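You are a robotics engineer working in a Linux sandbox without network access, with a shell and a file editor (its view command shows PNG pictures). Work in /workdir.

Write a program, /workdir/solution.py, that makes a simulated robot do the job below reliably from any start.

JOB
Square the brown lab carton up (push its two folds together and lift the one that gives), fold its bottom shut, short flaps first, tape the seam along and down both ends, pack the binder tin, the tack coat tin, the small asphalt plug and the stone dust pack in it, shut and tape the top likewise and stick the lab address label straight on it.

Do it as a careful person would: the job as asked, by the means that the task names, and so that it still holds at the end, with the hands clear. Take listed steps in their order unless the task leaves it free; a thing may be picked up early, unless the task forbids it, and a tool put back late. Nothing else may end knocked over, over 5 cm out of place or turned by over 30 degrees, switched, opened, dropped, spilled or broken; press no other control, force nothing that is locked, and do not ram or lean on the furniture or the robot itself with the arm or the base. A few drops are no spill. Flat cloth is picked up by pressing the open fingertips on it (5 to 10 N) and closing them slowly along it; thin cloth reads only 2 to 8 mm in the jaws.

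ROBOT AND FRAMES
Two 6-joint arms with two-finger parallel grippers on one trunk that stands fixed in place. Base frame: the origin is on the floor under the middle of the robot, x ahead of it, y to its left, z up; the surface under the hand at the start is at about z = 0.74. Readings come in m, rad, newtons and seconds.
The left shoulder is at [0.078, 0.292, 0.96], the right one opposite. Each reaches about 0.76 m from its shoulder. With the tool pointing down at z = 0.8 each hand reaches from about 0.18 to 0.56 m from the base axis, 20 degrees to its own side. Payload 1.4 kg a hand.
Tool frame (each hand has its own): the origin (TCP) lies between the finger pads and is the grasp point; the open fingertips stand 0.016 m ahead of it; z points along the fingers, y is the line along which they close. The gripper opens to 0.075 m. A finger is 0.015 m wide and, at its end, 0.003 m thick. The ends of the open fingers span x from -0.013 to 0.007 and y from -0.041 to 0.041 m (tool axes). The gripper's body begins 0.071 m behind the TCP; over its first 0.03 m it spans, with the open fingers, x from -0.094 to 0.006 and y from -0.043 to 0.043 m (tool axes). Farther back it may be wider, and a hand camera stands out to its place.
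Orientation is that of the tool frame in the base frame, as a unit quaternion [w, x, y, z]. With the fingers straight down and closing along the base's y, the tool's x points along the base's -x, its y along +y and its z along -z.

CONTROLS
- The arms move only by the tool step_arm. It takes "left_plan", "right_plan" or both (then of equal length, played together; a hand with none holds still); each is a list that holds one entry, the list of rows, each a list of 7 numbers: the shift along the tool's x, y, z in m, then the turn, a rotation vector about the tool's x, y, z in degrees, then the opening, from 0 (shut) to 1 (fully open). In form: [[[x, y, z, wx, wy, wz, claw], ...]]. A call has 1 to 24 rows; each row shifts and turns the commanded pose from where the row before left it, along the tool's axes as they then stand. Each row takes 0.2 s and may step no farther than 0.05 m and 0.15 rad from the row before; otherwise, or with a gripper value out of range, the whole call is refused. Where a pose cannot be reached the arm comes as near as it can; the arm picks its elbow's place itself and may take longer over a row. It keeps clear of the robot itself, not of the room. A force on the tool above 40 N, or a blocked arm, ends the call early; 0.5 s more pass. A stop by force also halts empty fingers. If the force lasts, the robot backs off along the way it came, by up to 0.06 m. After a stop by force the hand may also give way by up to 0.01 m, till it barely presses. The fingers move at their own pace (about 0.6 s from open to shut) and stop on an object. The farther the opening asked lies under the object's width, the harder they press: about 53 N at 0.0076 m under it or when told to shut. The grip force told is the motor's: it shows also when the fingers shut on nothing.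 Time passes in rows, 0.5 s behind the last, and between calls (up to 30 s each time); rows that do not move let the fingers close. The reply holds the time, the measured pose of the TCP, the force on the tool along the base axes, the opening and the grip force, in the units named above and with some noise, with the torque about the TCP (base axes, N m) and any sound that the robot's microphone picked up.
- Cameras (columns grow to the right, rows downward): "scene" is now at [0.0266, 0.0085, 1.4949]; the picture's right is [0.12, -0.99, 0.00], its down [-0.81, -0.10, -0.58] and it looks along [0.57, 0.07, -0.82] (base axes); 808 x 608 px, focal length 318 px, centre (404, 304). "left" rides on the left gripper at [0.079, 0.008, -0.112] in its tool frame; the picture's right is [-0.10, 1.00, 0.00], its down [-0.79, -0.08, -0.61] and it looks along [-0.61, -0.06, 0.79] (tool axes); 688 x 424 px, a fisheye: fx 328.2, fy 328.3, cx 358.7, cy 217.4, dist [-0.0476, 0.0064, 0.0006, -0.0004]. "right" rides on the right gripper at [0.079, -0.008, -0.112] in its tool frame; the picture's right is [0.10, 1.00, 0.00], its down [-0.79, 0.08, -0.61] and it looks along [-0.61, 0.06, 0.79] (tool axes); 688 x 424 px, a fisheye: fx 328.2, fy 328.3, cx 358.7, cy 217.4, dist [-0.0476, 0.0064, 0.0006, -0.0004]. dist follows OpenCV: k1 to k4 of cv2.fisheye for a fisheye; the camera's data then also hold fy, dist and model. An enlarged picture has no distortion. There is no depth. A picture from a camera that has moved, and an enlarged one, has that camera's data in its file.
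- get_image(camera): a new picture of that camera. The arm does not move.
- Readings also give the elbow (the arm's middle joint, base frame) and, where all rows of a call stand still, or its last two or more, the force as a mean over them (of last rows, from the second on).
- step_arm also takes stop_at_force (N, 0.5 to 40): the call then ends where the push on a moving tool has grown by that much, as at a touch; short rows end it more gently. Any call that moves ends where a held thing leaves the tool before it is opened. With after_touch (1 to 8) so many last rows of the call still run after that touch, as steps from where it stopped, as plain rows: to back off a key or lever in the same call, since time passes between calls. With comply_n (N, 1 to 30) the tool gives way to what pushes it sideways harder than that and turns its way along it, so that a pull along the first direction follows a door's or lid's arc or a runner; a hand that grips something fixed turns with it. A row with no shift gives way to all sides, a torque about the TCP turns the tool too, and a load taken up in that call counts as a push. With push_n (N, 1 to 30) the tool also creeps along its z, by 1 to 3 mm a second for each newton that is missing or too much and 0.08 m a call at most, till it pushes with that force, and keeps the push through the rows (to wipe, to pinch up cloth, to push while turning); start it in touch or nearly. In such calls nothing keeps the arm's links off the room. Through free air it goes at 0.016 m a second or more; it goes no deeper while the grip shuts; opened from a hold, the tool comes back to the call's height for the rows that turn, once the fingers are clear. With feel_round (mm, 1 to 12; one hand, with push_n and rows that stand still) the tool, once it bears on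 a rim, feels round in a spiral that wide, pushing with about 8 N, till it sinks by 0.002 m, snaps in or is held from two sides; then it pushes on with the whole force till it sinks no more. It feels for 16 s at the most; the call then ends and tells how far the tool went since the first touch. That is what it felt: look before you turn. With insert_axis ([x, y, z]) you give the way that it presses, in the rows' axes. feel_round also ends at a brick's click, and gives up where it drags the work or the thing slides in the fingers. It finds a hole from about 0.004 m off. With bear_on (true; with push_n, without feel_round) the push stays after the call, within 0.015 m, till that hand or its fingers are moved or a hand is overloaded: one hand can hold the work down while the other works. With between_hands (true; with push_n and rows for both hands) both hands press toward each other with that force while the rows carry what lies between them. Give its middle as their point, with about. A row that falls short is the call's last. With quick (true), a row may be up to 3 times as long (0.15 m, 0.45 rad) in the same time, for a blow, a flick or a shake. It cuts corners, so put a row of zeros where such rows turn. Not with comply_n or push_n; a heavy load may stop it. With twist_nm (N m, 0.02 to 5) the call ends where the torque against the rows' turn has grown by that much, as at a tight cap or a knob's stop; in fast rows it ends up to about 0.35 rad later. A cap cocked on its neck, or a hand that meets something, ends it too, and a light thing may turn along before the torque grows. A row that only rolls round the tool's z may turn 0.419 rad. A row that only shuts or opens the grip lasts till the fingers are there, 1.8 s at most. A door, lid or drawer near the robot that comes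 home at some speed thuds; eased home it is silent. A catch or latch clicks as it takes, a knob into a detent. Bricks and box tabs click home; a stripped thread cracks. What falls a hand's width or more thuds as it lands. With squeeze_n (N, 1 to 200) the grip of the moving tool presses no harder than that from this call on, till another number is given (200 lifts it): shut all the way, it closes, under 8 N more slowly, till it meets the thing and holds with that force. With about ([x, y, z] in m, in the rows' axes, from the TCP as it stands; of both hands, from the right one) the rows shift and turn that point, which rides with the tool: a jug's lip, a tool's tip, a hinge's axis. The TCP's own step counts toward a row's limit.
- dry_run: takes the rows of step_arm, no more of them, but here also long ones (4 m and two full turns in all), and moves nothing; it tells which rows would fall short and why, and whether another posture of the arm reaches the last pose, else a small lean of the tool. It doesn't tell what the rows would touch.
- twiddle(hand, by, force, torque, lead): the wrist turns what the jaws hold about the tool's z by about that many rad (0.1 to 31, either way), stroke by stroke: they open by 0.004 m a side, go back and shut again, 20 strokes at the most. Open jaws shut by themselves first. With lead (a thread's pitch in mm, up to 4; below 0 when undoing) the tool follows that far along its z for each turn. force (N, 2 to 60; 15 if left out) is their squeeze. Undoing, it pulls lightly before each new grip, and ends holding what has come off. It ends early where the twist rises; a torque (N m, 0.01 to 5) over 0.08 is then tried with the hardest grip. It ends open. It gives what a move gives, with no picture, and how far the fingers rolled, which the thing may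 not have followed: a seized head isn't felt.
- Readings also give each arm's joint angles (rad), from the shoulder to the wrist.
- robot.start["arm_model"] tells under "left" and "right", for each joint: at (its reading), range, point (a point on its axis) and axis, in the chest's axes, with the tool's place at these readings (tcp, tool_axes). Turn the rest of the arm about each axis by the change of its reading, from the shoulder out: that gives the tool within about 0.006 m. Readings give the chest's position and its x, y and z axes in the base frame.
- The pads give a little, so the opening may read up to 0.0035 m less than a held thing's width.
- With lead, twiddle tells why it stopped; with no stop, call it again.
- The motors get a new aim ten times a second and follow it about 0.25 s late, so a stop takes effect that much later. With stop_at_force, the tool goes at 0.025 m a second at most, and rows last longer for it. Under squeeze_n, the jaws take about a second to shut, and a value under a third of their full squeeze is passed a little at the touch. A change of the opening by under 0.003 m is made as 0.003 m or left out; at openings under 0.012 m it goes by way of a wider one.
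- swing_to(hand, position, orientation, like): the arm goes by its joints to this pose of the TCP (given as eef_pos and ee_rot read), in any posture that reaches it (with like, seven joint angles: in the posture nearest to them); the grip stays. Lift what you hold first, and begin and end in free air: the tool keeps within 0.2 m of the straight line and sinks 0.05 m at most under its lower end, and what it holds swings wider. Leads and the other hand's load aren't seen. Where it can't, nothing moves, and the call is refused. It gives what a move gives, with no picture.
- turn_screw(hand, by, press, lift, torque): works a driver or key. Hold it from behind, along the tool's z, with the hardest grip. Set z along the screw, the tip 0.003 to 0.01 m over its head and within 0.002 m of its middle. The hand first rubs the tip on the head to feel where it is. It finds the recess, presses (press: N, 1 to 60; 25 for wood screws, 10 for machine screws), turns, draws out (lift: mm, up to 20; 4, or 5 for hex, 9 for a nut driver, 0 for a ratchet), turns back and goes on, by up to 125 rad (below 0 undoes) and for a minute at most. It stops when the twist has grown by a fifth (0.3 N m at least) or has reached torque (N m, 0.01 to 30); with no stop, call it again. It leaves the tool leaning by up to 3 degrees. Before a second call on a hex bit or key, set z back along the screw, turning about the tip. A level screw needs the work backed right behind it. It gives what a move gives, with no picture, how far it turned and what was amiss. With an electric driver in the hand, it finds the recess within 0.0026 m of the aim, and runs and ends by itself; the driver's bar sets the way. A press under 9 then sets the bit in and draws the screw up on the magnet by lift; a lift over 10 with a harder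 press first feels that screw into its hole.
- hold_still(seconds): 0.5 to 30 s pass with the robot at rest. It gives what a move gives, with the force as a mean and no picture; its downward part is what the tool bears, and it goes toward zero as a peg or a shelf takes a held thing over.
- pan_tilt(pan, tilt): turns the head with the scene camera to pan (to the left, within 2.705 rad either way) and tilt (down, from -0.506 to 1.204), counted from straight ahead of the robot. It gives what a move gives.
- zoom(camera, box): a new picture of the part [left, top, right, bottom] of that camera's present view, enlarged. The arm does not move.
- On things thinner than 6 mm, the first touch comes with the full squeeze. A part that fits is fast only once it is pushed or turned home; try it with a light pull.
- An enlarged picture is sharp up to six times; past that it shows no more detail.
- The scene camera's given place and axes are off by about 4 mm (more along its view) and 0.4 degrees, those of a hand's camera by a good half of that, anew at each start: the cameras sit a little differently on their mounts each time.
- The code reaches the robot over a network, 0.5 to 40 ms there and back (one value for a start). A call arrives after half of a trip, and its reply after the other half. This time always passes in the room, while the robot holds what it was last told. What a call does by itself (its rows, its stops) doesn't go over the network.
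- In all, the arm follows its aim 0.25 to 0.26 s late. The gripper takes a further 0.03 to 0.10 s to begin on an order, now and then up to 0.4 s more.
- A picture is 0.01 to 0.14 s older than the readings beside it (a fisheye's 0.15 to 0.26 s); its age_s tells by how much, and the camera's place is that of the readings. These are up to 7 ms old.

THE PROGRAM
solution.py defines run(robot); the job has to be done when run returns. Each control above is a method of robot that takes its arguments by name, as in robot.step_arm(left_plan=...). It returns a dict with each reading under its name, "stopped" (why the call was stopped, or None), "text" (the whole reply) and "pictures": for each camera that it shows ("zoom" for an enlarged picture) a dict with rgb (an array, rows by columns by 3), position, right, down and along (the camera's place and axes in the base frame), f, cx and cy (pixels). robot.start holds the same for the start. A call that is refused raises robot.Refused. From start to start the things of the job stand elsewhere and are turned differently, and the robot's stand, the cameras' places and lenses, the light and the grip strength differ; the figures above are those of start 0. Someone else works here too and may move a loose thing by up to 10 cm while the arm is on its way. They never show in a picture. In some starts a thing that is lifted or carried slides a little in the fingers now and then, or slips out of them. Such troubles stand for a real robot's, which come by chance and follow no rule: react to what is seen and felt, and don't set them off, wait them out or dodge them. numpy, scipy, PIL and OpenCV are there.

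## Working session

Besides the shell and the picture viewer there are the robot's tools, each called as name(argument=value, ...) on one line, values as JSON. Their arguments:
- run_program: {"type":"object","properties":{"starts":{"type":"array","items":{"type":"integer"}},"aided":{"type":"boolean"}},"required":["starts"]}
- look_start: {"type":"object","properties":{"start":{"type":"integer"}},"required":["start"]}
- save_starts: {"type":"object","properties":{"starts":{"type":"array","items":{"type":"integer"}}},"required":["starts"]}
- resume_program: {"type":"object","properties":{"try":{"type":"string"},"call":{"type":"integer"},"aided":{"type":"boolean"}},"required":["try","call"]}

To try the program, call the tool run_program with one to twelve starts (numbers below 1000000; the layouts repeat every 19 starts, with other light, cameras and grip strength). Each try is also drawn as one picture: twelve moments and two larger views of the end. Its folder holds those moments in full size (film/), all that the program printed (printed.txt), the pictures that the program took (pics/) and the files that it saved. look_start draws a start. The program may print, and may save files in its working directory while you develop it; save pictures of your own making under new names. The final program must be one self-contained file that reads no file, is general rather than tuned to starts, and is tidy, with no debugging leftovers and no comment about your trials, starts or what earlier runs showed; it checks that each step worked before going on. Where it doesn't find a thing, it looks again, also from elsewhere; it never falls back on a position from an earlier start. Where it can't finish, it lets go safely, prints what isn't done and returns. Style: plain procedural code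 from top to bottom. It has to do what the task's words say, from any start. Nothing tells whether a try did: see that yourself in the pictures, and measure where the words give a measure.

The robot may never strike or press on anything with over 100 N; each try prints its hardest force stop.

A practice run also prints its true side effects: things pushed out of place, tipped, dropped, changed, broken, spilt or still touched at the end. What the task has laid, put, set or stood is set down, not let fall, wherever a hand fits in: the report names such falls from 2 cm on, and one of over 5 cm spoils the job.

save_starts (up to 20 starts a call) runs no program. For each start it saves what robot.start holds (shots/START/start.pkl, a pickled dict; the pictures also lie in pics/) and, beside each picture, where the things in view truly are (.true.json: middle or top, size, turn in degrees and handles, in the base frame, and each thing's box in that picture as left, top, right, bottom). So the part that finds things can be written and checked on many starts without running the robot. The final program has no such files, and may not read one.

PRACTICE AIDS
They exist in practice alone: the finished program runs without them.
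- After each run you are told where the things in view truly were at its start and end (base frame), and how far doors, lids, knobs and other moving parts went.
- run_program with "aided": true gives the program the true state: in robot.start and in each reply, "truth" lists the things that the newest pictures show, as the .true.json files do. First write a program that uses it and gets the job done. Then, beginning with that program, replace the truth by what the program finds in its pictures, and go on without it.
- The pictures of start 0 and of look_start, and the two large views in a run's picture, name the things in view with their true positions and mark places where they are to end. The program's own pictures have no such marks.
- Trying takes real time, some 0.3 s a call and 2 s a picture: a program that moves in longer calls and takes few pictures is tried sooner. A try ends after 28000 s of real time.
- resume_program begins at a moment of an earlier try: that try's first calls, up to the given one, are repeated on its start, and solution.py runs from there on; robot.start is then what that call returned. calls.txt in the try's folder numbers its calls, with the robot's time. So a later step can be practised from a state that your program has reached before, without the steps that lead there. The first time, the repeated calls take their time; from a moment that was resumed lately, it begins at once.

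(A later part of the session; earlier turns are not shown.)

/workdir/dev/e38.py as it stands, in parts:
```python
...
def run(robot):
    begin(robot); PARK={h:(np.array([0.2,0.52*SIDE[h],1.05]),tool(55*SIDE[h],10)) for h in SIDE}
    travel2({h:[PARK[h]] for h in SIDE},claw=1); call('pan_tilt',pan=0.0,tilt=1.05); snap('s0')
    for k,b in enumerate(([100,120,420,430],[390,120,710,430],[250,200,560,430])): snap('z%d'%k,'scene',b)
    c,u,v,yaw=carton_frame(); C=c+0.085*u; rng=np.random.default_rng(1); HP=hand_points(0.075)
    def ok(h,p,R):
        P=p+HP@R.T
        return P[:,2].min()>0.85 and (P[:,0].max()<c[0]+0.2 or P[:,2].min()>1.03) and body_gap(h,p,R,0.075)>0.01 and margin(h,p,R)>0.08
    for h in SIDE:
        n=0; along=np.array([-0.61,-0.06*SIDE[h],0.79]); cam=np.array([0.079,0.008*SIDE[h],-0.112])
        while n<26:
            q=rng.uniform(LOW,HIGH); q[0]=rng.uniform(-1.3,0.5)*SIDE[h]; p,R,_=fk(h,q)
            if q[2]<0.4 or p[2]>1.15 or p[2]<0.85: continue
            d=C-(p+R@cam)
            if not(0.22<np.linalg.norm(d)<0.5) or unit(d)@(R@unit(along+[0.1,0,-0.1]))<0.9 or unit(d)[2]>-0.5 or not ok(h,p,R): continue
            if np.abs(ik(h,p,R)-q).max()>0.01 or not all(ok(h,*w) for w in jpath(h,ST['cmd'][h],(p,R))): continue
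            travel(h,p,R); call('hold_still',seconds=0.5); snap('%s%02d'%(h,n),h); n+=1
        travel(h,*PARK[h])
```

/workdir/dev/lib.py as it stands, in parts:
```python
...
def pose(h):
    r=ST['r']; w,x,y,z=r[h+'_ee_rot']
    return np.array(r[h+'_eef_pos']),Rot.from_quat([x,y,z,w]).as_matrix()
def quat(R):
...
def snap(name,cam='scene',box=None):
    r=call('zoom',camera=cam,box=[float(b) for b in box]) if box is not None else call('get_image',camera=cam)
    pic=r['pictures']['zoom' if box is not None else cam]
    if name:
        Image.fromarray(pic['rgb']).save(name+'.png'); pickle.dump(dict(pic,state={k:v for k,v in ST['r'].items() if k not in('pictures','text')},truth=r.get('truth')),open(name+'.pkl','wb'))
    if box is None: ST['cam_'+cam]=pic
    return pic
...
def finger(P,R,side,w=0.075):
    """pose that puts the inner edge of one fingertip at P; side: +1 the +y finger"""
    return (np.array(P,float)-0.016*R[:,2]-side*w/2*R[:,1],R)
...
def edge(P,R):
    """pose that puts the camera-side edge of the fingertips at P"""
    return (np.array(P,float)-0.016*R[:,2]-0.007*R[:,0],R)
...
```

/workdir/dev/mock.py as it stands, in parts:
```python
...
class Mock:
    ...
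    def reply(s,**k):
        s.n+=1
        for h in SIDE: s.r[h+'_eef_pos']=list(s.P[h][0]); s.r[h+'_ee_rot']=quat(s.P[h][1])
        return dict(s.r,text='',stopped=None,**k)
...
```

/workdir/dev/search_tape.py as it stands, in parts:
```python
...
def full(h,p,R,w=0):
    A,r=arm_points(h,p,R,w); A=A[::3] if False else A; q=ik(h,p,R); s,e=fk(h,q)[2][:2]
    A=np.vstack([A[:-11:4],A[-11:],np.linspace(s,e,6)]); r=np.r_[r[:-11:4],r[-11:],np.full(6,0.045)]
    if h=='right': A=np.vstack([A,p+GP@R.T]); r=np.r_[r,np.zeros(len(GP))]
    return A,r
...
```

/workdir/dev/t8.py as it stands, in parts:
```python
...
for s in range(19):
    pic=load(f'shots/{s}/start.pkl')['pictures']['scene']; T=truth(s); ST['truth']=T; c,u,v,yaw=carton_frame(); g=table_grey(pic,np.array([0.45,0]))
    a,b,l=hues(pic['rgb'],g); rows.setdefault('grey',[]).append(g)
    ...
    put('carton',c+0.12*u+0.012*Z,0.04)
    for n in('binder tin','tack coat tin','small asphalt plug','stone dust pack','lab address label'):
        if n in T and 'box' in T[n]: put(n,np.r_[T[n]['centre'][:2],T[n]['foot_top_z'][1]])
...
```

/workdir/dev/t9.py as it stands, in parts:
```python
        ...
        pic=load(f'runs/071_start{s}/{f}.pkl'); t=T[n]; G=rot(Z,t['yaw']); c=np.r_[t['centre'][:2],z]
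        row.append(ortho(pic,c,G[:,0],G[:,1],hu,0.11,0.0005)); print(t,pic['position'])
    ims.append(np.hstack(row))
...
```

View /tmp/s.png

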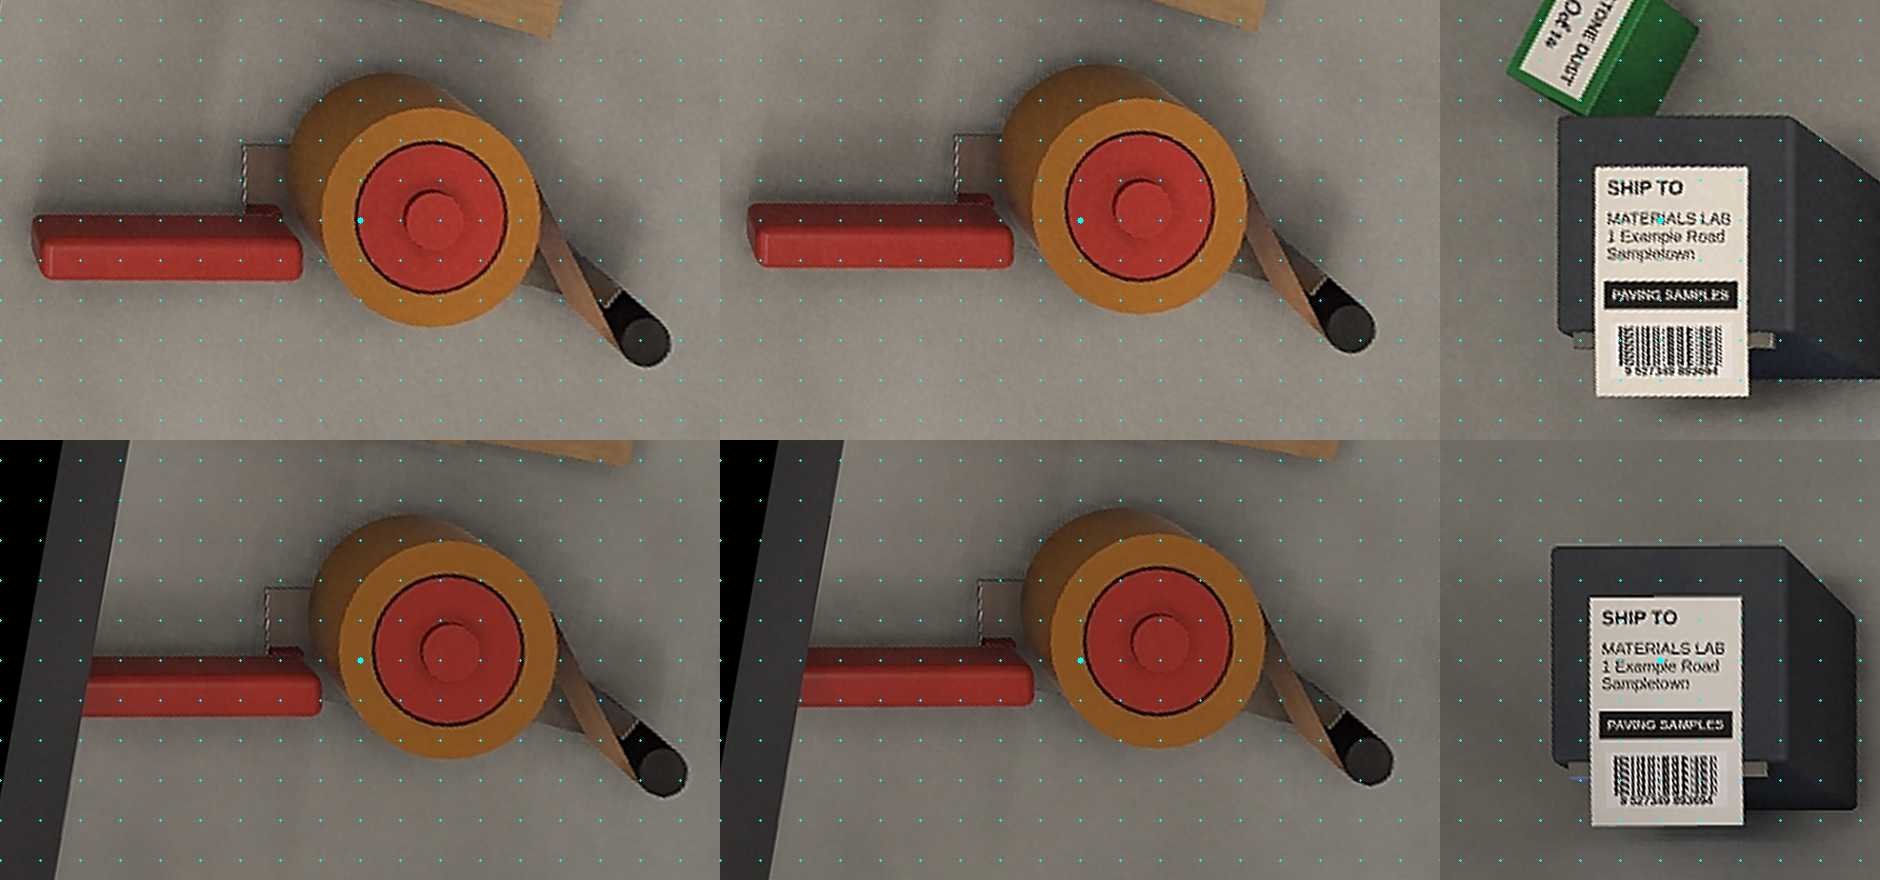

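```bash
mkdir -p /workdir/src && cd /workdir/src && cat > 10_base.py <<'EOF'
"""Square up the lab carton, tape its bottom, pack it, tape its top and label it.

Lengths are in metres, forces in newtons, joint angles in radians and all other angles in degrees.
A pose is a pair of a position and a rotation matrix. The carton's axes are u (along its seam, to
the robot's right) and v (across the seam, away from the robot).
"""
from itertools import product
from types import SimpleNamespace

import cv2
import numpy as np
from scipy.optimize import least_squares
from scipy.spatial import cKDTree
from scipy.spatial.transform import Rotation

X, Y, Z = np.eye(3)
TABLE = 0.74
SIDE = {"left": 1.0, "right": -1.0}
OTHER = {"left": "right", "right": "left"}
OPEN = 0.075

S = SimpleNamespace()  # what is known of the robot and the table


class Trouble(Exception):
    """A step did not work."""


# ---------------------------------------------------------------- geometry

def unit(v):
    return np.asarray(v, float) / np.linalg.norm(v)


def cos(angle):
    return np.cos(np.radians(angle))


def sin(angle):
    return np.sin(np.radians(angle))


def cross(a, b):
    return np.array([a[1] * b[2] - a[2] * b[1], a[2] * b[0] - a[0] * b[2], a[0] * b[1] - a[1] * b[0]])


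def rot(axis, angle):
    x, y, z = unit(axis)
    k = np.array([[0, -z, y], [z, 0, -x], [-y, x, 0]])
    return np.eye(3) + sin(angle) * k + (1 - cos(angle)) * k @ k


def rotvec(R):
    return Rotation.from_matrix(R).as_rotvec()


def turned(vector):
    return Rotation.from_rotvec(vector).as_matrix()


def heading(v):
    return np.degrees(np.arctan2(v[1], v[0]))


def toward(angle):
    return np.array([cos(angle), sin(angle), 0.0])


def level(p, z):
    return np.array([p[0], p[1], z])


def apart(a, b):
    """Distance in the table's plane."""
    return float(np.hypot(a[0] - b[0], a[1] - b[1]))


def between(a, b, share):
    return a[0] + (b[0] - a[0]) * share, a[1] @ turned(rotvec(a[1].T @ b[1]) * share)


def tool(azimuth=0.0, pitch=0.0, roll=0.0, yaw=0.0):
    """Fingers down with the camera toward the robot, then pitched forward, swung left and rolled."""
    return rot(Z, azimuth) @ rot(Y, -pitch) @ np.diag([-1.0, 1, -1]) @ rot(X, -yaw) @ rot(Z, roll)


def axes(x, z):
    return np.column_stack([x, cross(z, x), z])


# ---------------------------------------------------------------- the arms' kinematics

LOW = np.array([-2.583, -1.535, 0.035, -1.535, -1.535, -2.059])
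HIGH = np.array([2.583, 2.059, 3.054, 1.535, 1.535, 2.059])
UPPER, FORE, FORE_BEND, WRIST, HAND, CRANK = 0.2639, 0.2522, 0.2402, 0.074, 0.1662, 0.044
STIFFNESS = np.array([80, 80, 80, 10, 10, 10.0])  # of the motors, N m per rad
GIVE = np.array([0, 0.0015, 0.0015, 0.012, 0.012, 0.012])  # between motor and link, rad per N m


def base(hand):
    return np.array([0.06, 0.3 * SIDE[hand], 0.96])


def chain(hand, q):
    """The tool's pose, and a point and an axis for each joint."""
    out = np.array([np.cos(q[0]), np.sin(q[0]), 0.0])
    side = np.array([-out[1], out[0], 0.0])
    pitch = q[1] + q[2] + q[3]
    upper, fore, last, below = (out * np.sin(a) + Z * np.cos(a)
                                for a in (q[1], q[1] + q[2] - FORE_BEND, pitch, pitch + np.pi / 2))
    shoulder = base(hand) + 0.02 * out
    elbow = shoulder + UPPER * upper
    wrist = elbow + FORE * fore
    knuckle = wrist + WRIST * last
    z = last * np.cos(q[4]) + side * np.sin(q[4])
    x = below * np.cos(q[5]) + cross(z, below) * np.sin(q[5])
    return ((knuckle + HAND * z + CRANK * x, axes(x, z)),
            np.array([base(hand), shoulder, elbow, wrist, knuckle, knuckle]),
            np.array([Z, side, side, side, -below, z]))


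def forward(hand, q):
    return chain(hand, q)[0]


def inverse(hand, pose):
    """Joint angles for a pose; beyond its reach the arm is left stretched."""
    p, R = pose
    x, z = R[:, 0], R[:, 2]
    knuckle = p - HAND * z - CRANK * x - base(hand)
    azimuth = np.arctan2(knuckle[1], knuckle[0])
    out = np.array([np.cos(azimuth), np.sin(azimuth), 0.0])
    yaw = np.arcsin(np.clip(z[1] * out[0] - z[0] * out[1], -1, 1))
    pitch = (np.arctan2(z @ out, z[2]) + np.pi / 4) % (2 * np.pi) - np.pi / 4
    below = out * np.cos(pitch) - Z * np.sin(pitch)
    roll = np.arctan2(x @ cross(z, below), x @ below)
    a, b = knuckle @ out - 0.02 - WRIST * np.sin(pitch), knuckle[2] - WRIST * np.cos(pitch)
    bend = np.arccos(np.clip((a * a + b * b - UPPER ** 2 - FORE ** 2) / (2 * UPPER * FORE), -1, 1))
    shoulder = np.arctan2(a, b) - np.arctan2(FORE * np.sin(bend), UPPER + FORE * np.cos(bend))
    return np.array([azimuth, shoulder, bend + FORE_BEND, pitch - shoulder - bend - FORE_BEND, yaw, roll])


def levers(hand, q, point):
    """How a point on the hand moves with each joint, a row per joint."""
    _, origins, pivots = chain(hand, q)
    return np.cross(pivots, point - origins)


def sag(hand, q):
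    """How far each link hangs off its motor under the arm's own weight."""
    (p, R), origins, pivots = chain(hand, q)
    centres = np.array([origins[1:3].mean(0), origins[2:4].mean(0), origins[4], p + R @ [-0.03, 0, -0.1]])
    carried = np.array([[1, 1, .35, .65]] * 2 + [[0, 1, .35, .65], [0, 0, .35, .65]] + [[0, 0, 0, .65]] * 2)
    moments = carried @ centres - carried.sum(1)[:, None] * origins
    return -9.81 * GIVE * (pivots[:, 0] * moments[:, 1] - pivots[:, 1] * moments[:, 0])


def true_pose(hand, q, error):
    """Where the tool is when the motors read q, given the six joints' and the base's errors."""
    p, R = forward(hand, q + error[:6] + sag(hand, q))
    return p + error[6:9], R


def motor_angles(hand, pose):
    """What the motors must read for the tool to be truly at a pose."""
    q = inverse(hand, (pose[0] - S.error[hand][6:9], pose[1]))
    return q - S.error[hand][:6] - sag(hand, q)


def freedom(hand, pose):
    """How far the nearest joint is from its limit; below zero the pose is out of reach."""
    q = inverse(hand, (pose[0] - S.error[hand][6:9], pose[1]))
    stretch = 0.5 * (q[2] - FORE_BEND - 0.15)
    q = q - S.error[hand][:6]
    return min((q - LOW).min(), (HIGH - q).min(), stretch)


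def pushing(hand, pose, force, point=None):
    """The aim that makes the soft arm, resting at a pose, push with a force at a point (the fingertips)."""
    point = tip_of(pose) if point is None else point
    q = inverse(hand, pose)
    return forward(hand, q + levers(hand, q, point) @ force * (1 / STIFFNESS + GIVE))


def tip_of(pose):
    return pose[0] + 0.016 * pose[1][:, 2]


def tip_at(point, R, offset=(0, 0, 0)):
    """The pose that puts the fingertips, or a spot beside them in tool axes, at a point."""
    return point - R @ (np.asarray(offset) + 0.016 * Z), R


def moved(pose, shift):
    return pose[0] + shift, pose[1]


EOF
cat > 20_shapes.py <<'EOF'
# ---------------------------------------------------------------- shapes of the things

ITEMS = {"binder tin": ("red", (0.0275, 0.0275, 0.018)),
         "tack coat tin": ("blue", (0.0275, 0.0275, 0.018)),
         "small asphalt plug": ("dark", (0.0255, 0.0255, 0.019)),
         "stone dust pack": ("green", (0.0375, 0.025, 0.017))}
PACK = "stone dust pack"
POSTER = np.array([0.42, 0.297])
LABEL = np.array([0.114, 0.076])
LABEL_Z = 0.815
GUN_Z = 0.769
GUN_HUB = np.array([0.036, 0.009, 0.0])
GUN_ROLLER = np.array([0.142, -0.0505, 0.0])
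LONG, SHORT, WALL, FLAP, BOARD = 0.25, 0.17, 0.101, 0.086, 0.004


def part(centre, R, half, round_=False):
    """A box, or a cylinder about its third axis."""
    return SimpleNamespace(centre=np.asarray(centre, float), R=R, half=np.asarray(half, float), round=round_)


def placed(parts, p, R):
    return [part(p + R @ a.centre, R @ a.R, a.half, a.round) for a in parts]


BOX_CORNERS = np.array(list(product((-1, 1), repeat=3)), float)
RIM_POINTS = np.array([[cos(a), sin(a), z] for a in range(0, 360, 15) for z in (-1, 1)])


def corners(a):
    return a.centre + ((RIM_POINTS if a.round else BOX_CORNERS) * a.half) @ a.R.T


def distances(a, points):
    """From points to a part, below zero inside it."""
    d = np.abs((points - a.centre) @ a.R)
    if a.round:
        d = np.column_stack([np.hypot(d[:, 0], d[:, 1]) - a.half[0], d[:, 2] - a.half[2]])
    else:
        d = d - a.half
    return np.linalg.norm(np.maximum(d, 0), axis=1) + np.minimum(d.max(1), 0)


def skin(parts, spacing=0.02):
    """Points spread over the surfaces of parts."""
    points = []
    for a in parts:
        if a.round:
            points.append(np.vstack([corners(a), a.centre + a.R[:, 2] * a.half[2], a.centre - a.R[:, 2] * a.half[2]]))
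        else:
            grid = np.array(list(product(*(np.linspace(-1, 1, int(2 * h / spacing) + 2) for h in a.half))))
            points.append(a.centre + (grid[np.abs(grid).max(1) == 1] * a.half) @ a.R.T)
    return np.vstack(points)


GUN = [part(GUN_HUB, np.eye(3), (0.054, 0.054, 0.026), True),
       part((-0.092, -0.018, 0), np.eye(3), (0.063, 0.011, 0.016)),
       part(GUN_ROLLER, np.eye(3), (0.013, 0.013, 0.026), True),
       part((0.108, -0.022, 0), rot(Z, -40), (0.032, 0.01, 0.026)),
       part((-0.035, 0.015, -0.005), np.eye(3), (0.02, 0.018, 0.02))]


def carton_parts(centre, R, fold=90.0, upper=(0, 0, 0, 0), lower=(0, 0, 0, 0)):
    """Walls and flaps. R holds u, the way across and the way up the tube; the flaps' angles are
    those of the left, right, near and far one, 0 when open and 90 when shut."""
    slant = toward(fold)
    walls = ((-LONG / 2 * X, slant, SHORT, 1), (LONG / 2 * X, slant, SHORT, -1),
             (-SHORT / 2 * slant, X, LONG, -1), (SHORT / 2 * slant, X, LONG, 1))
    parts = []
    for k, (middle, along, length, sense) in enumerate(walls):
        out = sense * cross(Z, along)
        middle = middle + BOARD / 2 * out
        parts.append(part(middle, axes(along, Z), (length / 2, BOARD / 2, WALL / 2)))
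        for up, angles in ((Z, upper), (-Z, lower)):
            way = cos(angles[k]) * up - sin(angles[k]) * out
            hinge = middle + (WALL / 2 - BOARD * (length == SHORT)) * up
            parts.append(part(hinge + FLAP / 2 * way, axes(along, way), (length / 2 - 0.003, BOARD / 2, FLAP / 2)))
    return placed(parts, centre, R)


def carton_centre(thing):
    height = {"lying": BOARD + SHORT / 2 * sin(thing.fold), "on flaps": WALL / 2 + FLAP, "upright": WALL / 2 + 0.002}
    return level(thing.at, TABLE + height[thing.stance])


def shape(name, thing):
    """The parts of a thing that stands at thing.at, turned by thing.yaw."""
    R = rot(Z, thing.yaw)
    if name == "carton":
        R = R @ rot(X, 90) if thing.stance == "lying" else R
        return carton_parts(carton_centre(thing), R, thing.fold, thing.upper, thing.lower)
    if name == "gun":
        return placed(GUN, level(thing.at, GUN_Z), R)
    if name == "label":
        return [part(level(thing.at, LABEL_Z), R, (*LABEL / 2, 0.0005))]
    if name == "feeder":
        return [part(level(thing.at, TABLE + 0.0375), R, (0.059, 0.06, 0.0375))]
    if name == "poster":
        R = R @ rot(Y, thing.lean)
        return [part(level(thing.at, TABLE) + POSTER[1] / 2 * R[:, 2], R, (0.0005, *POSTER / 2))]
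    half = ITEMS[name][1]
    return [part(level(thing.at, TABLE + half[2]), R, half, name != PACK)]


def changed(thing, **changes):
    return SimpleNamespace(**{**vars(thing), **changes})


def wedge(sense):
    """Points on one shut finger."""
    rows = [np.linspace([0.007 + 0.009 * s, sense * thick, 0.016 - 0.058 * s],
                        [-0.008 - 0.052 * s, sense * thick, 0.016 - 0.058 * s], 2 + int(3 * s))
            for s in np.linspace(0, 1, 5) for thick in (0, 0.003 + 0.023 * s)]
    return np.vstack(rows + [skin([part((-0.037, sense * 0.014, -0.054), np.eye(3), (0.055, 0.014, 0.008))], 0.03)])


FINGERS = (wedge(1), wedge(-1))
HAND_BLOCKS = [skin([part(centre, np.eye(3), half)], 0.03) for centre, half in (
    ((-0.038, 0, -0.068), (0.058, 0.045, 0.012)), ((-0.055, 0, -0.108), (0.045, 0.035, 0.028)),
    ((-0.043, 0, -0.168), (0.043, 0.042, 0.032)), ((0.085, 0, -0.12), (0.015, 0.02, 0.015)),
    ((0.035, 0, -0.12), (0.035, 0.005, 0.005)))]


def hand_blocks(width):
    """The hand as clouds of points in tool axes, each one convex."""
    return [FINGERS[0] + width / 2 * Y, FINGERS[1] - width / 2 * Y] + HAND_BLOCKS


EOF
cat > 30_pictures.py <<'EOF'
# ---------------------------------------------------------------- pictures

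def project(picture, points):
    x, y, z = np.moveaxis((points - picture.position) @ picture.R, -1, 0)
    if picture.dist is None:
        scale = 1 / np.maximum(z, 1e-3)
    else:
        radius = np.hypot(x, y) + 1e-12
        angle = np.arctan2(radius, z)
        scale = angle * np.polyval([*picture.dist[::-1], 1], angle ** 2) / radius
    return np.stack([x * scale, y * scale], -1) * picture.f + picture.middle


def rays(picture, pixels):
    """Lines of sight of a picture without distortion."""
    flat = (np.asarray(pixels, float) - picture.middle) / picture.f
    return np.concatenate([flat, np.ones_like(flat[..., :1])], -1) @ picture.R.T


def meet(picture, sight, point, normal):
    """Where lines of sight meet a plane."""
    return picture.position + sight * ((point - picture.position) @ normal / (sight @ normal))[..., None]


def sample(picture, image, points):
    pixels = project(picture, points).astype(np.float32)
    return cv2.remap(image, pixels[..., 0], pixels[..., 1], cv2.INTER_LINEAR)


def read_pose(reply, hand):
    return np.array(reply[hand + "_eef_pos"]), Rotation.from_quat(np.roll(reply[hand + "_ee_rot"], -1)).as_matrix()


def developed(reply, key, camera):
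    """A picture of a reply, with the camera's place as the robot tells it."""
    data = reply["pictures"][key]
    R = Rotation.from_matrix(np.column_stack([data["right"], data["down"], data["along"]])).as_matrix()
    picture = SimpleNamespace(camera=camera, rgb=np.asarray(data["rgb"]), f=data["f"], dist=data.get("dist"),
                              middle=np.array([data["cx"], data["cy"]]) - 0.5, told=(np.array(data["position"]), R))
    if camera != "scene":
        p, held = read_pose(reply, camera)
        picture.q = inverse(camera, (p, held))
        picture.mount = held.T @ (picture.told[0] - p), held.T @ R
    return corrected(picture, S.error)


def corrected(picture, errors):
    """The picture with its camera where it truly was."""
    error = errors[picture.camera]
    if picture.camera == "scene":
        return changed(picture, position=picture.told[0] + error[:3], R=turned(error[3:]) @ picture.told[1])
    p, R = true_pose(picture.camera, picture.q, error)
    return changed(picture, position=p + R @ (picture.mount[0] + error[9:12]),
                   R=R @ turned(error[12:]) @ picture.mount[1])


def photo(camera):
    if camera != "scene":
        ask("hold_still", seconds=0.5)
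    return developed(ask("get_image", camera=camera), camera, camera)


def close_up(point, radius):
    """An enlarged picture of the scene camera round a point."""
    wide = S.overview
    height, width = wide.rgb.shape[:2]
    half = np.clip(radius * wide.f / ((point - wide.position) @ wide.R[:, 2]), height / 12, height / 2 - 1)
    half = np.array([half * width / height, half])
    middle = np.clip(project(wide, point), half, [width, height] - half)
    return developed(ask("zoom", camera="scene", box=[float(a) for a in (*(middle - half), *(middle + half))]),
                     "zoom", "scene")


def aimed(picture, point, radius, size=420):
    """The part of a picture round a point, as seen by a camera without distortion that looks straight at it."""
    along = unit(point - picture.position)
    view = changed(picture, R=axes(unit(cross(picture.R[:, 1], along)), along), dist=None,
                   f=size / 2 * max(np.linalg.norm(point - picture.position) / radius, 0.7),
                   middle=np.full(2, size / 2 - 0.5))
    points = view.position + rays(view, np.moveaxis(np.indices((size, size))[::-1], 0, -1))
    view.rgb = sample(picture, picture.rgb, points)
    view.grey = table_colour(picture)
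    return view


def table_colour(picture):
    """The colour of the bare table in this picture, against which all other colours are judged."""
    grid = np.stack(np.meshgrid(np.arange(0.28, 0.75, 0.005), np.arange(-0.6, 0.6, 0.005), [TABLE]), -1)[:, :, 0]
    pixels = sample(picture, picture.rgb, grid).reshape(-1, 3).astype(float)
    pixels = pixels[(pixels.min(1) > 0.72 * pixels.max(1)) & (pixels.mean(1) > 85) & (pixels.mean(1) < 200)]
    if len(pixels) > 150:
        S.grey[picture.camera] = np.median(pixels, 0)
    return S.grey[picture.camera]


def ramp(values, low, high):
    return np.clip((values - low) / (high - low), 0, 1)


def likeness(rgb, grey, colour):
    """For each pixel, from 0 to 1, how well it fits a named colour."""
    logs = np.log(cv2.GaussianBlur(rgb.astype(np.float32), (0, 0), 1.0) + 4) - np.log(np.float32(grey) + 4)
    red, yellow, light = logs[..., 0] - logs[..., 1], logs[..., 1] - logs[..., 2], logs.mean(-1)
    warm, plain = red + yellow, ramp(np.abs(red) + np.abs(yellow), 0.4, 0.2)
    if colour == "card":
        return ramp(warm, 0.1, 0.4) * ramp(yellow - 0.4 * red, -0.05, 0.05) * ramp(light, -2.2, -1.8)
    if colour == "bare card":
        return ramp(warm, 0.1, 0.4) * ramp(warm, 0.9, 0.7) * ramp(light, -1.6, -1.2)
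    if colour == "gun":
        return ramp(warm, 0.4, 0.8)
    if colour == "red":
        return ramp(red - yellow, 0.15, 0.5)
    if colour == "orange":
        return ramp(yellow, 0.4, 0.55) * ramp(red, 0.25, 0.35)
    if colour == "blue":
        return ramp(-warm, 0.2, 0.6) * ramp(-yellow, 0.05, 0.2)
    if colour == "green":
        return ramp(yellow - red, 0.15, 0.55) * ramp(-red, 0.05, 0.25)
    if colour == "dark":
        return ramp(light, -0.3, -0.6) * ramp(np.abs(warm), 0.7, 0.4)
    if colour == "white":
        return ramp(light, 0.05, 0.25) * plain
    return ramp(light, -0.5, -0.3) * ramp(np.abs(red) + np.abs(yellow), 0.16, 0.1)


def outline(picture, clouds):
    """The mask of the pixels that convex clouds of points cover."""
    mask = np.zeros(picture.rgb.shape[:2], np.uint8)
    for cloud in clouds:
        if picture.dist is None:
            cloud = cloud[(cloud - picture.position) @ picture.R[:, 2] > 0.01]
        if len(cloud) > 2:
            pixels = np.clip(project(picture, cloud), -4000, 4000) * 16
            cv2.fillConvexPoly(mask, cv2.convexHull(pixels.astype(np.int32)), 1, shift=4)
    return mask


def hidden(picture, names=()):
    """The mask of the pixels that the robot, the named things or the picture's border take up."""
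    clouds = [np.array([[x, y, 0.86] for x in np.linspace(-0.1, 0.152, 8) for y in np.linspace(-0.4, 0.4, 9)])]
    for hand in SIDE:
        p, R = pose(hand)
        blocks = hand_blocks(width(hand))
        own = picture.camera == hand
        clouds += [p + block @ R.T for block in (blocks[:3] if own else blocks)]
        if not own:
            joints = chain(hand, inverse(hand, (p, R)))[1]
            clouds += [np.vstack([joints[k] + 0.04 * BOX_CORNERS, joints[k + 1] + 0.035 * BOX_CORNERS]) for k in (1, 2, 3)]
    clouds += [corners(a) for name in names if name in S.things for a in shape(name, S.things[name])]
    mask = outline(picture, clouds) | (picture.rgb.max(-1) == 0)
    return cv2.dilate(mask, np.ones((7, 7), np.uint8))


def match(views, colour, parts_for, start, steps, ignore=()):
    """Fit the outline of a shape to the pixels of a colour. Gives the shape's numbers, the share of
    its visible outline that has the colour, and the share of it that is visible."""
    seen = [1 - hidden(view, ignore) for view in views]
    gains = [(2 * likeness(view.rgb, view.grey, colour) - 1) * mask for view, mask in zip(views, seen)]

    def masks(numbers):
        clouds = [corners(a) for a in parts_for(numbers)]
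        return [outline(view, clouds) for view in views]

    def score(numbers):
        return sum(cv2.sumElems(cv2.copyTo(gain, mask))[0] for gain, mask in zip(gains, masks(numbers)))

    best, steps = np.array(start, float), np.diag(steps)
    steps = steps[steps.any(1)]
    top = score(best)
    for scale in (1, 0.5, 0.25, 0.12, 0.06, 0.03):
        for _ in range(12):
            before = top
            for step in np.vstack([steps, -steps]) * scale:
                value = score(best + step)
                if value > top:
                    best, top = best + step, value
            if top == before:
                break
    final = masks(best)
    visible = sum(int((mask & free).sum()) for mask, free in zip(final, seen))
    return best, 0.5 + 0.5 * top / max(visible, 1), visible / max(sum(int(mask.sum()) for mask in final), 1)


EOF
cat > 40_finding.py <<'EOF'
# ---------------------------------------------------------------- finding the things

# colour, height and radius to look at, and how much of the outline must have the colour
LOOKS = {"gun": ("gun", GUN_Z, 0.22, 0.75), "label": ("white", LABEL_Z, 0.11, 0.5),
         "binder tin": ("red", 0.758, 0.08, 0.55), "tack coat tin": ("blue", 0.758, 0.08, 0.55),
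         "small asphalt plug": ("dark", 0.759, 0.08, 0.65), PACK: ("green", 0.757, 0.09, 0.4)}
MAP_STEP = 0.003


def table_map(picture, colour, z, ignore=()):
    """A colour's likeness seen from straight above, and the place of each cell."""
    grid = np.stack(np.meshgrid(np.arange(0.08, 1.1, MAP_STEP), np.arange(-0.9, 0.9, MAP_STEP), [z]), -1)[:, :, 0]
    image = likeness(picture.rgb, table_colour(picture), colour) * (1 - hidden(picture, ignore))
    return sample(picture, image, grid), grid


def blob(picture, colour, z, radius, ignore=()):
    """The place on the table where a colour best fills a disc and not the ring round it."""
    values, grid = table_map(picture, colour, z, ignore)
    front, back, right, left = S.table
    on_table = (grid[..., 0] > front) & (grid[..., 0] < back - 0.03) & (grid[..., 1] > right + 0.03) & (grid[..., 1] < left - 0.03)
    reach = int(1.6 * radius / MAP_STEP)
    distance = np.hypot(*(np.indices((2 * reach + 1,) * 2) - reach)) * MAP_STEP
    disc, ring = distance < radius, (distance > 1.25 * radius) & (distance < 1.6 * radius)
    response = cv2.filter2D(values, -1, np.float32(disc / disc.sum() - ring / ring.sum())) * on_table
    return grid[np.unravel_index(response.argmax(), response.shape)]


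def find_table(picture):
    """Front, back, right and left edge. The robot's plate may hide the front one."""
    values, grid = table_map(picture, "table", TABLE)
    xs, ys = grid[0, :, 0], grid[:, 0, 1]
    depth, span = int(0.7 / MAP_STEP), int(1.4 / MAP_STEP)
    across = np.convolve(values[:, (xs > 0.35) & (xs < 0.75)].mean(1) - 0.3, np.ones(span), "valid")
    right = ys[across.argmax()]
    profile = values[(ys > right + 0.03) & (ys < right + 1.37)].mean(0)
    drop = np.convolve(profile, np.r_[-np.ones(6), np.ones(6)], "same")
    back = xs[depth:][drop[depth:-6].argmax()]
    return np.array([back - 0.7, back, right, right + 1.4])


def find_poster(picture):
    """The instruction sheet that leans at the back of the table."""
    view = aimed(picture, np.array([S.table[0] + 0.53, S.table[2:].mean(), TABLE + 0.12]), 0.42, 600)
    white = likeness(view.rgb, view.grey, "white") * (1 - hidden(view))
    shapes = cv2.findContours(np.uint8(white > 0.5), cv2.RETR_EXTERNAL, cv2.CHAIN_APPROX_SIMPLE)[0]
    inner = [cv2.convexHull(a) for a in shapes if a.min() > 0]
    if not inner:
        raise Trouble("the instruction sheet is not in view")
    view.rgb[:] = view.grey
    cv2.fillConvexPoly(view.rgb, max(inner, key=cv2.contourArea), (1.4 * view.grey).clip(0, 255).tolist())

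    def sheet(n):
        return SimpleNamespace(at=n[:2], yaw=n[2], lean=n[3])

    numbers, share, _ = match([view], "white", lambda n: shape("poster", sheet(n)),
                              [S.table[0] + 0.46, S.table[2:].mean(), 0, 30], [0.03, 0.03, 3, 1.5])
    if share < 0.85:
        raise Trouble("the instruction sheet is not in view")
    return sheet(numbers)


def refine(name, picture, guess):
    """A small thing's place from one picture, near a guess; None if it isn't seen there."""
    colour, z, radius, need = LOOKS[name]
    view = aimed(picture, level(guess.at, z), radius, 300)
    others = [other for other in S.things if other != name and other != "poster" and (name, other) != ("label", "feeder")]
    turns = [0] if name not in (PACK, "label") else [0, 45, 90, 135] if name == PACK else [-30, 0, 30]
    turning = 8 if name in (PACK, "label", "gun") else 0

    def parts_for(n):
        return shape(name, SimpleNamespace(at=n[:2], yaw=n[2]))[:2]

    fits = [match([view], colour, parts_for, [*guess.at[:2], guess.yaw + turn], [0.012, 0.012, turning], others)
            for turn in turns]
    numbers, share, visible = max(fits, key=lambda fit: fit[1])
    if share > need and visible > 0.55:
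        return SimpleNamespace(at=numbers[:2], yaw=numbers[2])
    return None


def search(name, picture):
    """A first guess of a small thing's place from a picture of the whole table."""
    colour, z, _, _ = LOOKS[name]
    others = [other for other in S.things if other != name and (name, other) != ("label", "feeder")]
    if name == "label":
        return SimpleNamespace(at=blob(picture, colour, z, 0.048, others), yaw=0.0)
    if name != "gun":
        return SimpleNamespace(at=blob(picture, colour, z, 0.035 if name == PACK else 0.028, others), yaw=0.0)
    hub = blob(picture, "gun", GUN_Z, 0.054, others)
    red = likeness(picture.rgb, table_colour(picture), "red")
    yaws = np.arange(-180, 180, 2.0)
    handle = np.linspace([-0.15, -0.018, 0], [-0.04, -0.018, 0], 12) - GUN_HUB
    yaw = yaws[sample(picture, red, np.array([hub + handle @ rot(Z, a).T for a in yaws])).mean(1).argmax()]
    return SimpleNamespace(at=hub - rot(Z, yaw) @ GUN_HUB, yaw=yaw)


def note(name, thing):
    if name == "label":
        thing.yaw = (thing.yaw + 90) % 180 - 90
        S.things["feeder"] = changed(thing, at=thing.at + 0.026 * toward(thing.yaw)[:2])
    S.things[name] = thing
    return thing


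def seen_from_head(name, guess):
    _, z, radius, _ = LOOKS[name]
    return refine(name, close_up(level(guess.at, z), radius), guess)


def fit_carton(pictures, guess, fold=False):
    """The carton's place, and its fold angle if asked, near a guess; with how well it fits."""
    views = [aimed(picture, carton_centre(guess), 0.34) for picture in pictures]

    def carton(n):
        return changed(guess, at=n[:2], yaw=n[2], fold=n[3])

    numbers, share, visible = match(views, "card", lambda n: shape("carton", carton(n)),
                                    [*guess.at[:2], guess.yaw, guess.fold], [0.016, 0.016, 5, 6 * fold], ["gun"])
    return carton(numbers), share if visible > 0.35 else 0.0


def find_flat_carton(picture):
    values, grid = table_map(picture, "bare card", TABLE + 0.012, ["poster", "gun"])
    solid = cv2.morphologyEx(np.uint8(values > 0.5), cv2.MORPH_OPEN, np.ones((7, 7), np.uint8))
    count, labels, stats, _ = cv2.connectedComponentsWithStats(cv2.dilate(solid, np.ones((5, 5), np.uint8)))
    if count < 2:
        raise Trouble("the flat carton is not in view")
    points = grid[labels == 1 + stats[1:, cv2.CC_STAT_AREA].argmax()]
    way = np.linalg.eigh(np.cov(points[:, :2].T))[1][:, 1]
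    guess = SimpleNamespace(at=points.mean(0)[:2], yaw=heading(way) % 180 - 180, stance="lying", fold=2.0,
                            upper=(0, 0, 0, 0), lower=(0, 0, 0, 0))
    carton, share = fit_carton([close_up(carton_centre(guess), 0.3)], guess)
    if share < 0.85:
        raise Trouble("the flat carton is not in view")
    return carton


EOF
cat > 50_calibrate.py <<'EOF'
# ---------------------------------------------------------------- calibration

PATCH_STEP = 0.0015
# how far off the scene camera, an arm with its camera, and the sheet's fitted place may be
SCENE_SPREAD = np.array([0.005] * 3 + [0.007] * 3)
ARM_SPREAD = np.array([0.015, 0.015, 0.015, 0.06, 0.03, 0.06, 0.015, 0.008, 0.005] + [0.002] * 3 + [0.004] * 3)
SHEET_SPREAD = np.array([0.01, 1.0, 1.0])


def patch(picture, image, centre, first, second, half):
    """A square of a plane, seen squarely."""
    steps = np.arange(-half, half + 1) * PATCH_STEP
    return cv2.GaussianBlur(sample(picture, image, centre + steps[:, None, None] * first + steps[:, None] * second), (0, 0), 1)


def brightness(picture):
    return picture.rgb.astype(np.float32).mean(-1)


def landmarks():
    """Squares of print on the sheet, the label and the lids, as the scene camera sees them."""
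    sheet = shape("poster", S.things["poster"])[0]
    label = shape("label", S.things["label"])[0]
    faces = [(sheet.centre, 0.22, sheet.R[:, 1:].T, 17, product(np.linspace(-0.18, 0.18, 7), np.linspace(-0.115, 0.115, 5))),
             (label.centre, 0.1, label.R[:, :2].T, 17, [(-0.028, 0), (0.028, 0)])]
    for name in ITEMS:
        if name in S.things:
            lid = shape(name, S.things[name])[0]
            faces.append((lid.centre + lid.half[2] * Z, 0.08, lid.R[:, :2].T, 12, [(0, 0)]))
    marks = []
    for k, (centre, radius, ways, half, spots) in enumerate(faces):
        picture = close_up(centre, radius)
        for spot in spots:
            point = centre + np.array(spot) @ ways
            look = patch(picture, brightness(picture), point, *ways, half)
            if look.std() > 6:
                marks.append(SimpleNamespace(point=point, ways=ways, half=half, look=look, on_sheet=k == 0,
                                             sight=picture.R.T @ (point - picture.position)))
    return marks


def sightings(picture, marks, points, reach):
    """Which landmarks a hand's picture shows near their expected points, and at which pixels."""
    image, found, pixels = brightness(picture), [], []
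    for k, (mark, point) in enumerate(zip(marks, points)):
        sight = unit(point - picture.position)
        if sight @ picture.R[:, 2] < 0.55 or abs(sight @ cross(*mark.ways)) < 0.3:
            continue
        scores = cv2.matchTemplate(patch(picture, image, point, *mark.ways, mark.half + reach), mark.look, cv2.TM_CCOEFF_NORMED)
        i, j = np.unravel_index(scores.argmax(), scores.shape)
        if scores[i, j] > 0.75 and 0 < i < 2 * reach and 0 < j < 2 * reach:
            peak = [(a - c) / (2 * (a + c - 2 * b) - 1e-9) for a, b, c in (scores[i - 1:i + 2, j], scores[i, j - 1:j + 2])]
            found.append(k)
            pixels.append(project(picture, point + (np.array([i, j]) + peak - reach) * PATCH_STEP @ mark.ways))
    return found, np.reshape(pixels, (-1, 2))


def solve_errors(marks, pictures):
    """The errors of the scene camera and of both arms that make all pictures agree on the landmarks.
    Also gives, for each picture, how many landmarks then fit."""
    spread = np.r_[SCENE_SPREAD, ARM_SPREAD, ARM_SPREAD, SHEET_SPREAD]
    poster = S.things["poster"]
    sights = np.array([mark.sight for mark in marks])
    heights = np.array([mark.point[2] for mark in marks])
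    on_sheet = np.array([mark.on_sheet for mark in marks])

    def unpack(numbers):
        n = numbers * spread
        errors = {"scene": n[:6], "left": n[6:21], "right": n[21:36]}
        head = corrected(S.overview, errors)
        sheet = shape("poster", changed(poster, at=poster.at + [n[36], 0], yaw=poster.yaw + n[37], lean=poster.lean + n[38]))[0]
        ways = sights @ head.R.T
        points = head.position + ways * ((heights - head.position[2]) / ways[:, 2])[:, None]
        points[on_sheet] = meet(head, ways[on_sheet], sheet.centre, sheet.R[:, 0])
        return errors, points

    def misses(numbers):
        errors, points = unpack(numbers)
        return [project(corrected(picture, errors), points[found]) - pixels for picture, (found, pixels) in zip(pictures, seen)]

    def residuals(numbers, scale):
        miss = np.vstack(misses(numbers))
        return np.r_[(miss / (1 + (miss ** 2).sum(1, keepdims=True) / scale ** 2) ** 0.4).ravel() / scale, numbers]

    numbers = np.zeros(len(spread))
    for reach, scales in ((45, (20, 6)), (12, (3,)), (5, (1.2,))):
        errors, points = unpack(numbers)
        seen = [sightings(corrected(picture, errors), marks, points, reach) for picture in pictures]
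        for scale in scales:
            numbers = least_squares(residuals, numbers, args=(scale,), max_nfev=12, diff_step=1e-4).x
    return unpack(numbers)[0], [int((np.hypot(*miss.T) < 2).sum()) for miss in misses(numbers)]


EOF
cat > /workdir/dev/t10.py <<'EOF'
"""offline test of survey and calibration on the pictures of run 071"""
import sys,pickle,glob,time,numpy as np
np.set_printoptions(precision=4,suppress=True,linewidth=200)
src=''.join(open(f).read() for f in sorted(glob.glob('/workdir/src/[1-5]*.py'))); exec(compile(src,'src','exec'))
def load(f): return pickle.load(open(f,'rb'))
def pic_of(f,cam):
    d=load(f); S.reply=d['state']; return developed(dict(d['state'],pictures={'k':d}),'k',cam),d
def pose(h): return read_pose(S.reply,h)
def width(h): return S.reply[h+'_grip_width']
def close_up(p,r):
    best=S.overview
    for z in zooms:
        uv=project(z,p+r*0.6*BOX_CORNERS*[1,1,0])
        if (uv>0).all() and (uv<[808,608]).all() and z.f>best.f: best=z
    return best
NAMES={'gun':'red tape gun','label':'lab address label'}
def survey(f):
    global zooms
    S.error={'scene':np.zeros(6),'left':np.zeros(15),'right':np.zeros(15)}; S.grey={c:np.full(3,140.) for c in S.error}; S.things={}
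    zooms=[pic_of(g,'scene')[0] for g in glob.glob(f.rsplit('/',1)[0]+'/z?.pkl')]
    S.overview,d=pic_of(f,'scene'); T={t['name']:t for t in d['truth']}; t0=time.time()
    S.table=find_table(S.overview); S.things['poster']=find_poster(S.overview); print(f,S.table,S.things['poster'])
    for n in['gun','carton','label',*ITEMS]:
        if n=='carton':
            c=S.things[n]=find_flat_carton(S.overview); t=T['brown lab carton inside']; a=t['yaw']; tr=np.array(t['top'])+0.0445*toward(a+90)+0.085*toward(a); print('  carton',((c.at-tr[:2])*1000).round(1),round(c.yaw-a,1),end='');continue
        th=seen_from_head(n,search(n,S.overview)); t=T.get(NAMES.get(n,n))
        if th is None or t is None: print('  %s MISSING'%n,th,end=''); continue
        note(n,th); print(' ',n.split()[-2:][0],((th.at-t['centre'][:2])*1000).round(1),round((th.yaw-t['yaw']-90*(n=='label')+90)%180-90,1) if n in('gun','label',PACK) else '',end='')
    print('  %.1fs'%(time.time()-t0))
if __name__=='__main__':
  for s in(4,8,13,17): survey(f'/workdir/runs/070_start{s}/b.pkl')
  for s in(9,2,15):
    survey(f'/workdir/runs/071_start{s}/s0.pkl'); marks=landmarks(); t0=time.time()
    pics=[pic_of(f,f.split('/')[-1][:-6])[0] for f in sorted(glob.glob(f'/workdir/runs/071_start{s}/[lr]*[0-9].pkl'))]
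    errors,counts=solve_errors(marks,pics); print(len(marks),counts,time.time()-t0)
    print(errors['scene']*1000,*[(np.degrees(errors[h][:6]).round(2),(errors[h][6:]*1000).round(1)) for h in SIDE],sep='\n')
EOF
cd /workdir; python3 dev/t10.py
```

```text
/workdir/runs/070_start4/b.pkl [ 0.229  0.929 -0.693  0.707] namespace(at=array([ 0.689 , -0.0002]), yaw=np.float64(0.08999999999999958), lean=np.float64(27.675))
  gun [2.6 0.8] -1.0  carton [0.1 0.9] -0.1  label [0.1 1.9] 0.2  binder [1.6 2.2]   coat [0.2 0.6]   asphalt [1.  1.4]   stone dust pack MISSING None  0.9s
/workdir/runs/070_start8/b.pkl [ 0.175  0.875 -0.693  0.707] namespace(at=array([0.6314, 0.0661]), yaw=np.float64(0.0), lean=np.float64(27.735))
  gun [-0.6  4.5] -2.0  carton [-2.9  3.4] 0.1  label [-1.8  2.7] 0.0  binder [-3.4  1.7]   coat [-4.4  1.9]   asphalt [-3.9  2.9]   dust [-1.   2.4] -1.2  0.9s
/workdir/runs/070_start13/b.pkl [ 0.121  0.821 -0.684  0.716] namespace(at=array([0.5999, 0.0733]), yaw=np.float64(-2.1900000000000013), lean=np.float64(30.449999999999996))
  gun [3.4 9.9] -2.0  carton [-0.9  6.8] 0.9  label [2.4 3. ] -1.0  binder [0. 3.]   coat [-3.3  8.9]   asphalt [-2.1  4.4]   stone dust pack MISSING None  0.8s
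/workdir/runs/070_start17/b.pkl [ 0.166  0.866 -0.756  0.644] namespace(at=array([ 0.6596, -0.0314]), yaw=np.float64(1.6199999999999999), lean=np.float64(30.51))
  gun [0.6 1.7] -0.2  carton [-3.9 -2.9] 0.8  label [-5. -6.] -0.5  binder [-6.4 -4. ]   tack coat tin MISSING None  asphalt [-6.9 -2. ]   dust [-9. -7.] -1.1  0.8s
/workdir/runs/071_start9/s0.pkl [ 0.268  0.968 -0.642  0.758] namespace(at=array([0.7355, 0.0496]), yaw=np.float64(-1.1400000000000001), lean=np.float64(27.75))
  gun MISSING namespace(at=array([ 0.4618, -0.2677]), yaw=np.float64(8.0))  carton [-3.8  1.8] -0.8  label [0.4 2.9] -0.5  binder [-177.4 -328.4]   coat [-5.  -0.1]   asphalt [-10.6   1.7]   dust [-0.4  1.1] -0.8  0.8s
35 [12, 0, 4, 21, 1, 29, 4, 26, 21, 17, 13, 25, 6, 8, 27, 24, 10, 7, 19, 20, 33, 17, 9, 17, 18, 25, 20, 22, 10, 0, 0, 23, 12, 7, 6, 1, 24, 22, 0, 2, 22, 25, 20, 13, 13, 1, 28, 2, 19, 11, 16, 17] 12.51652193069458
[ 2.4253 -0.0131  4.7928 -7.968   7.1343 -0.001 ]
(array([-0.44, -0.54,  0.23,  0.31,  0.05, -2.29]), array([-0.3, -0.4,  4.5, -0.9,  2.5,  1.6,  0.4, -5. , -1.3]))
(array([-0.16, -0.96, -0.56,  4.18, -1.51,  0.9 ]), array([ 5.9,  0.4, -5. , -0.5, -0.2,  0.2, -2.8, -2.1,  0.1]))
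/workdir/runs/071_start2/s0.pkl [ 0.127  0.827 -0.603  0.797] namespace(at=array([0.5906, 0.097 ]), yaw=np.float64(1.32), lean=np.float64(29.64))
  gun [ 5.1 -0.7] -1.0  carton [-0.3 -2.8] 0.3  label [ 0.4 -3.3] 0.5  binder [ 1.7 -1.6]   coat [ 3.7 -1. ]   asphalt [ 1.4 -0.7]   dust [ 0.6 -1.4] 0.0  0.8s
36 [4, 17, 19, 9, 3, 11, 17, 7, 12, 11, 8, 5, 30, 20, 18, 23, 25, 13, 6, 27, 22, 15, 13, 4, 24, 15, 23, 8, 5, 0, 8, 23, 21, 6, 4, 23, 6, 12, 0, 3, 14, 15, 8, 13, 1, 2, 13, 6, 16, 6, 20, 12] 13.390712976455688
[ 1.1383  0.3303  5.1745  2.8472  9.093  -1.4909]
(array([ 0.82, -0.29,  0.44,  1.68, -1.07,  1.48]), array([ 8.2, -1.6,  4.8,  1. ,  0.5,  0.6,  1.6,  1.1, -0.1]))
(array([ 0.24, -0.51,  0.75,  2.54, -0.12, -2.32]), array([15.4,  0.7,  2. ,  0.7,  1.1,  0.5,  6.2,  3.7, -0.6]))
/workdir/runs/071_start15/s0.pkl [ 0.172  0.872 -0.657  0.743] namespace(at=array([0.6452, 0.0973]), yaw=np.float64(-1.9500000000000004), lean=np.float64(28.770000000000003))
  gun [-1.9 -4.7] -0.7  carton [-6.1 -4.6] 0.4  label [-7.  -4.6] 0.7  binder [-5.7 -4.7]   coat [-4.2 -6. ]   asphalt [-5.2 -5.1]   stone dust pack MISSING None  0.7s
35 [5, 2, 9, 6, 7, 4, 0, 4, 3, 2, 14, 16, 3, 19, 12, 18, 24, 4, 1, 18, 19, 15, 21, 8, 6, 5, 19, 0, 0, 0, 0, 0, 0, 0, 0, 0, 0, 2, 19, 18, 0, 0, 1, 0, 0, 22, 0, 1, 0, 0, 0, 0] 16.34912395477295
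[-0.1941  3.4893  7.4695 -4.7003  1.1077  4.2498]
(array([ 0.33,  0.15,  0.79, -1.89,  0.03,  0.72]), array([-4.1, -3. , 10.3, -2.9, -0. , -1.2,  5.8, -0.5, -0.1]))
(array([-0.3 ,  0.74,  0.02,  3.81, -0.18,  3.09]), array([10.2, -6. ,  1.1, -0.2, -0.1, -1.2, -0.6, -2.5,  0.3]))
```

```bash
cd /workdir; sed -i "s/if th is None or t is None: print('  %s MISSING'%n,th,end=''); continue/if th is not None: note(n,th)\n        if th is None or t is None: print('  %s MISSING'%n,th,end=''); continue/" dev/t10.py; cat > dev/t11.py <<'EOF'
exec(open('/workdir/dev/t10.py').read().split("if __name__")[0])
from PIL import Image
s=15; survey(f'/workdir/runs/071_start{s}/s0.pkl'); marks=landmarks(); pts=np.array([m.point for m in marks]); ims=[]
for f in sorted(glob.glob(f'/workdir/runs/071_start{s}/right*[0-9].pkl'))[:12]:
    pic=pic_of(f,'right')[0]; found,px=sightings(pic,marks,pts,45); im=pic.rgb.copy()
    for p in project(pic,pts): cv2.circle(im,tuple(p.astype(int).tolist()),2,(0,0,255),-1)
    for k,p in zip(found,px): cv2.line(im,tuple(project(pic,pts[k]).astype(int).tolist()),tuple(p.astype(int).tolist()),(255,0,0),1)
    ims.append(im)
Image.fromarray(np.vstack([np.hstack(ims[i:i+3]) for i in(0,3,6)])).save('/tmp/s.png')
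EOF
python3 dev/t11.py
```

```text
/workdir/runs/071_start15/s0.pkl [ 0.172  0.872 -0.657  0.743] namespace(at=array([0.6452, 0.0973]), yaw=np.float64(-1.9500000000000004), lean=np.float64(28.770000000000003))
  gun [-1.9 -4.7] -0.7  carton [-6.1 -4.6] 0.4  label [-7.  -4.6] 0.7  binder [-5.7 -4.7]   coat [-4.2 -6. ]   asphalt [-5.2 -5.1]   stone dust pack MISSING None  0.9s
```

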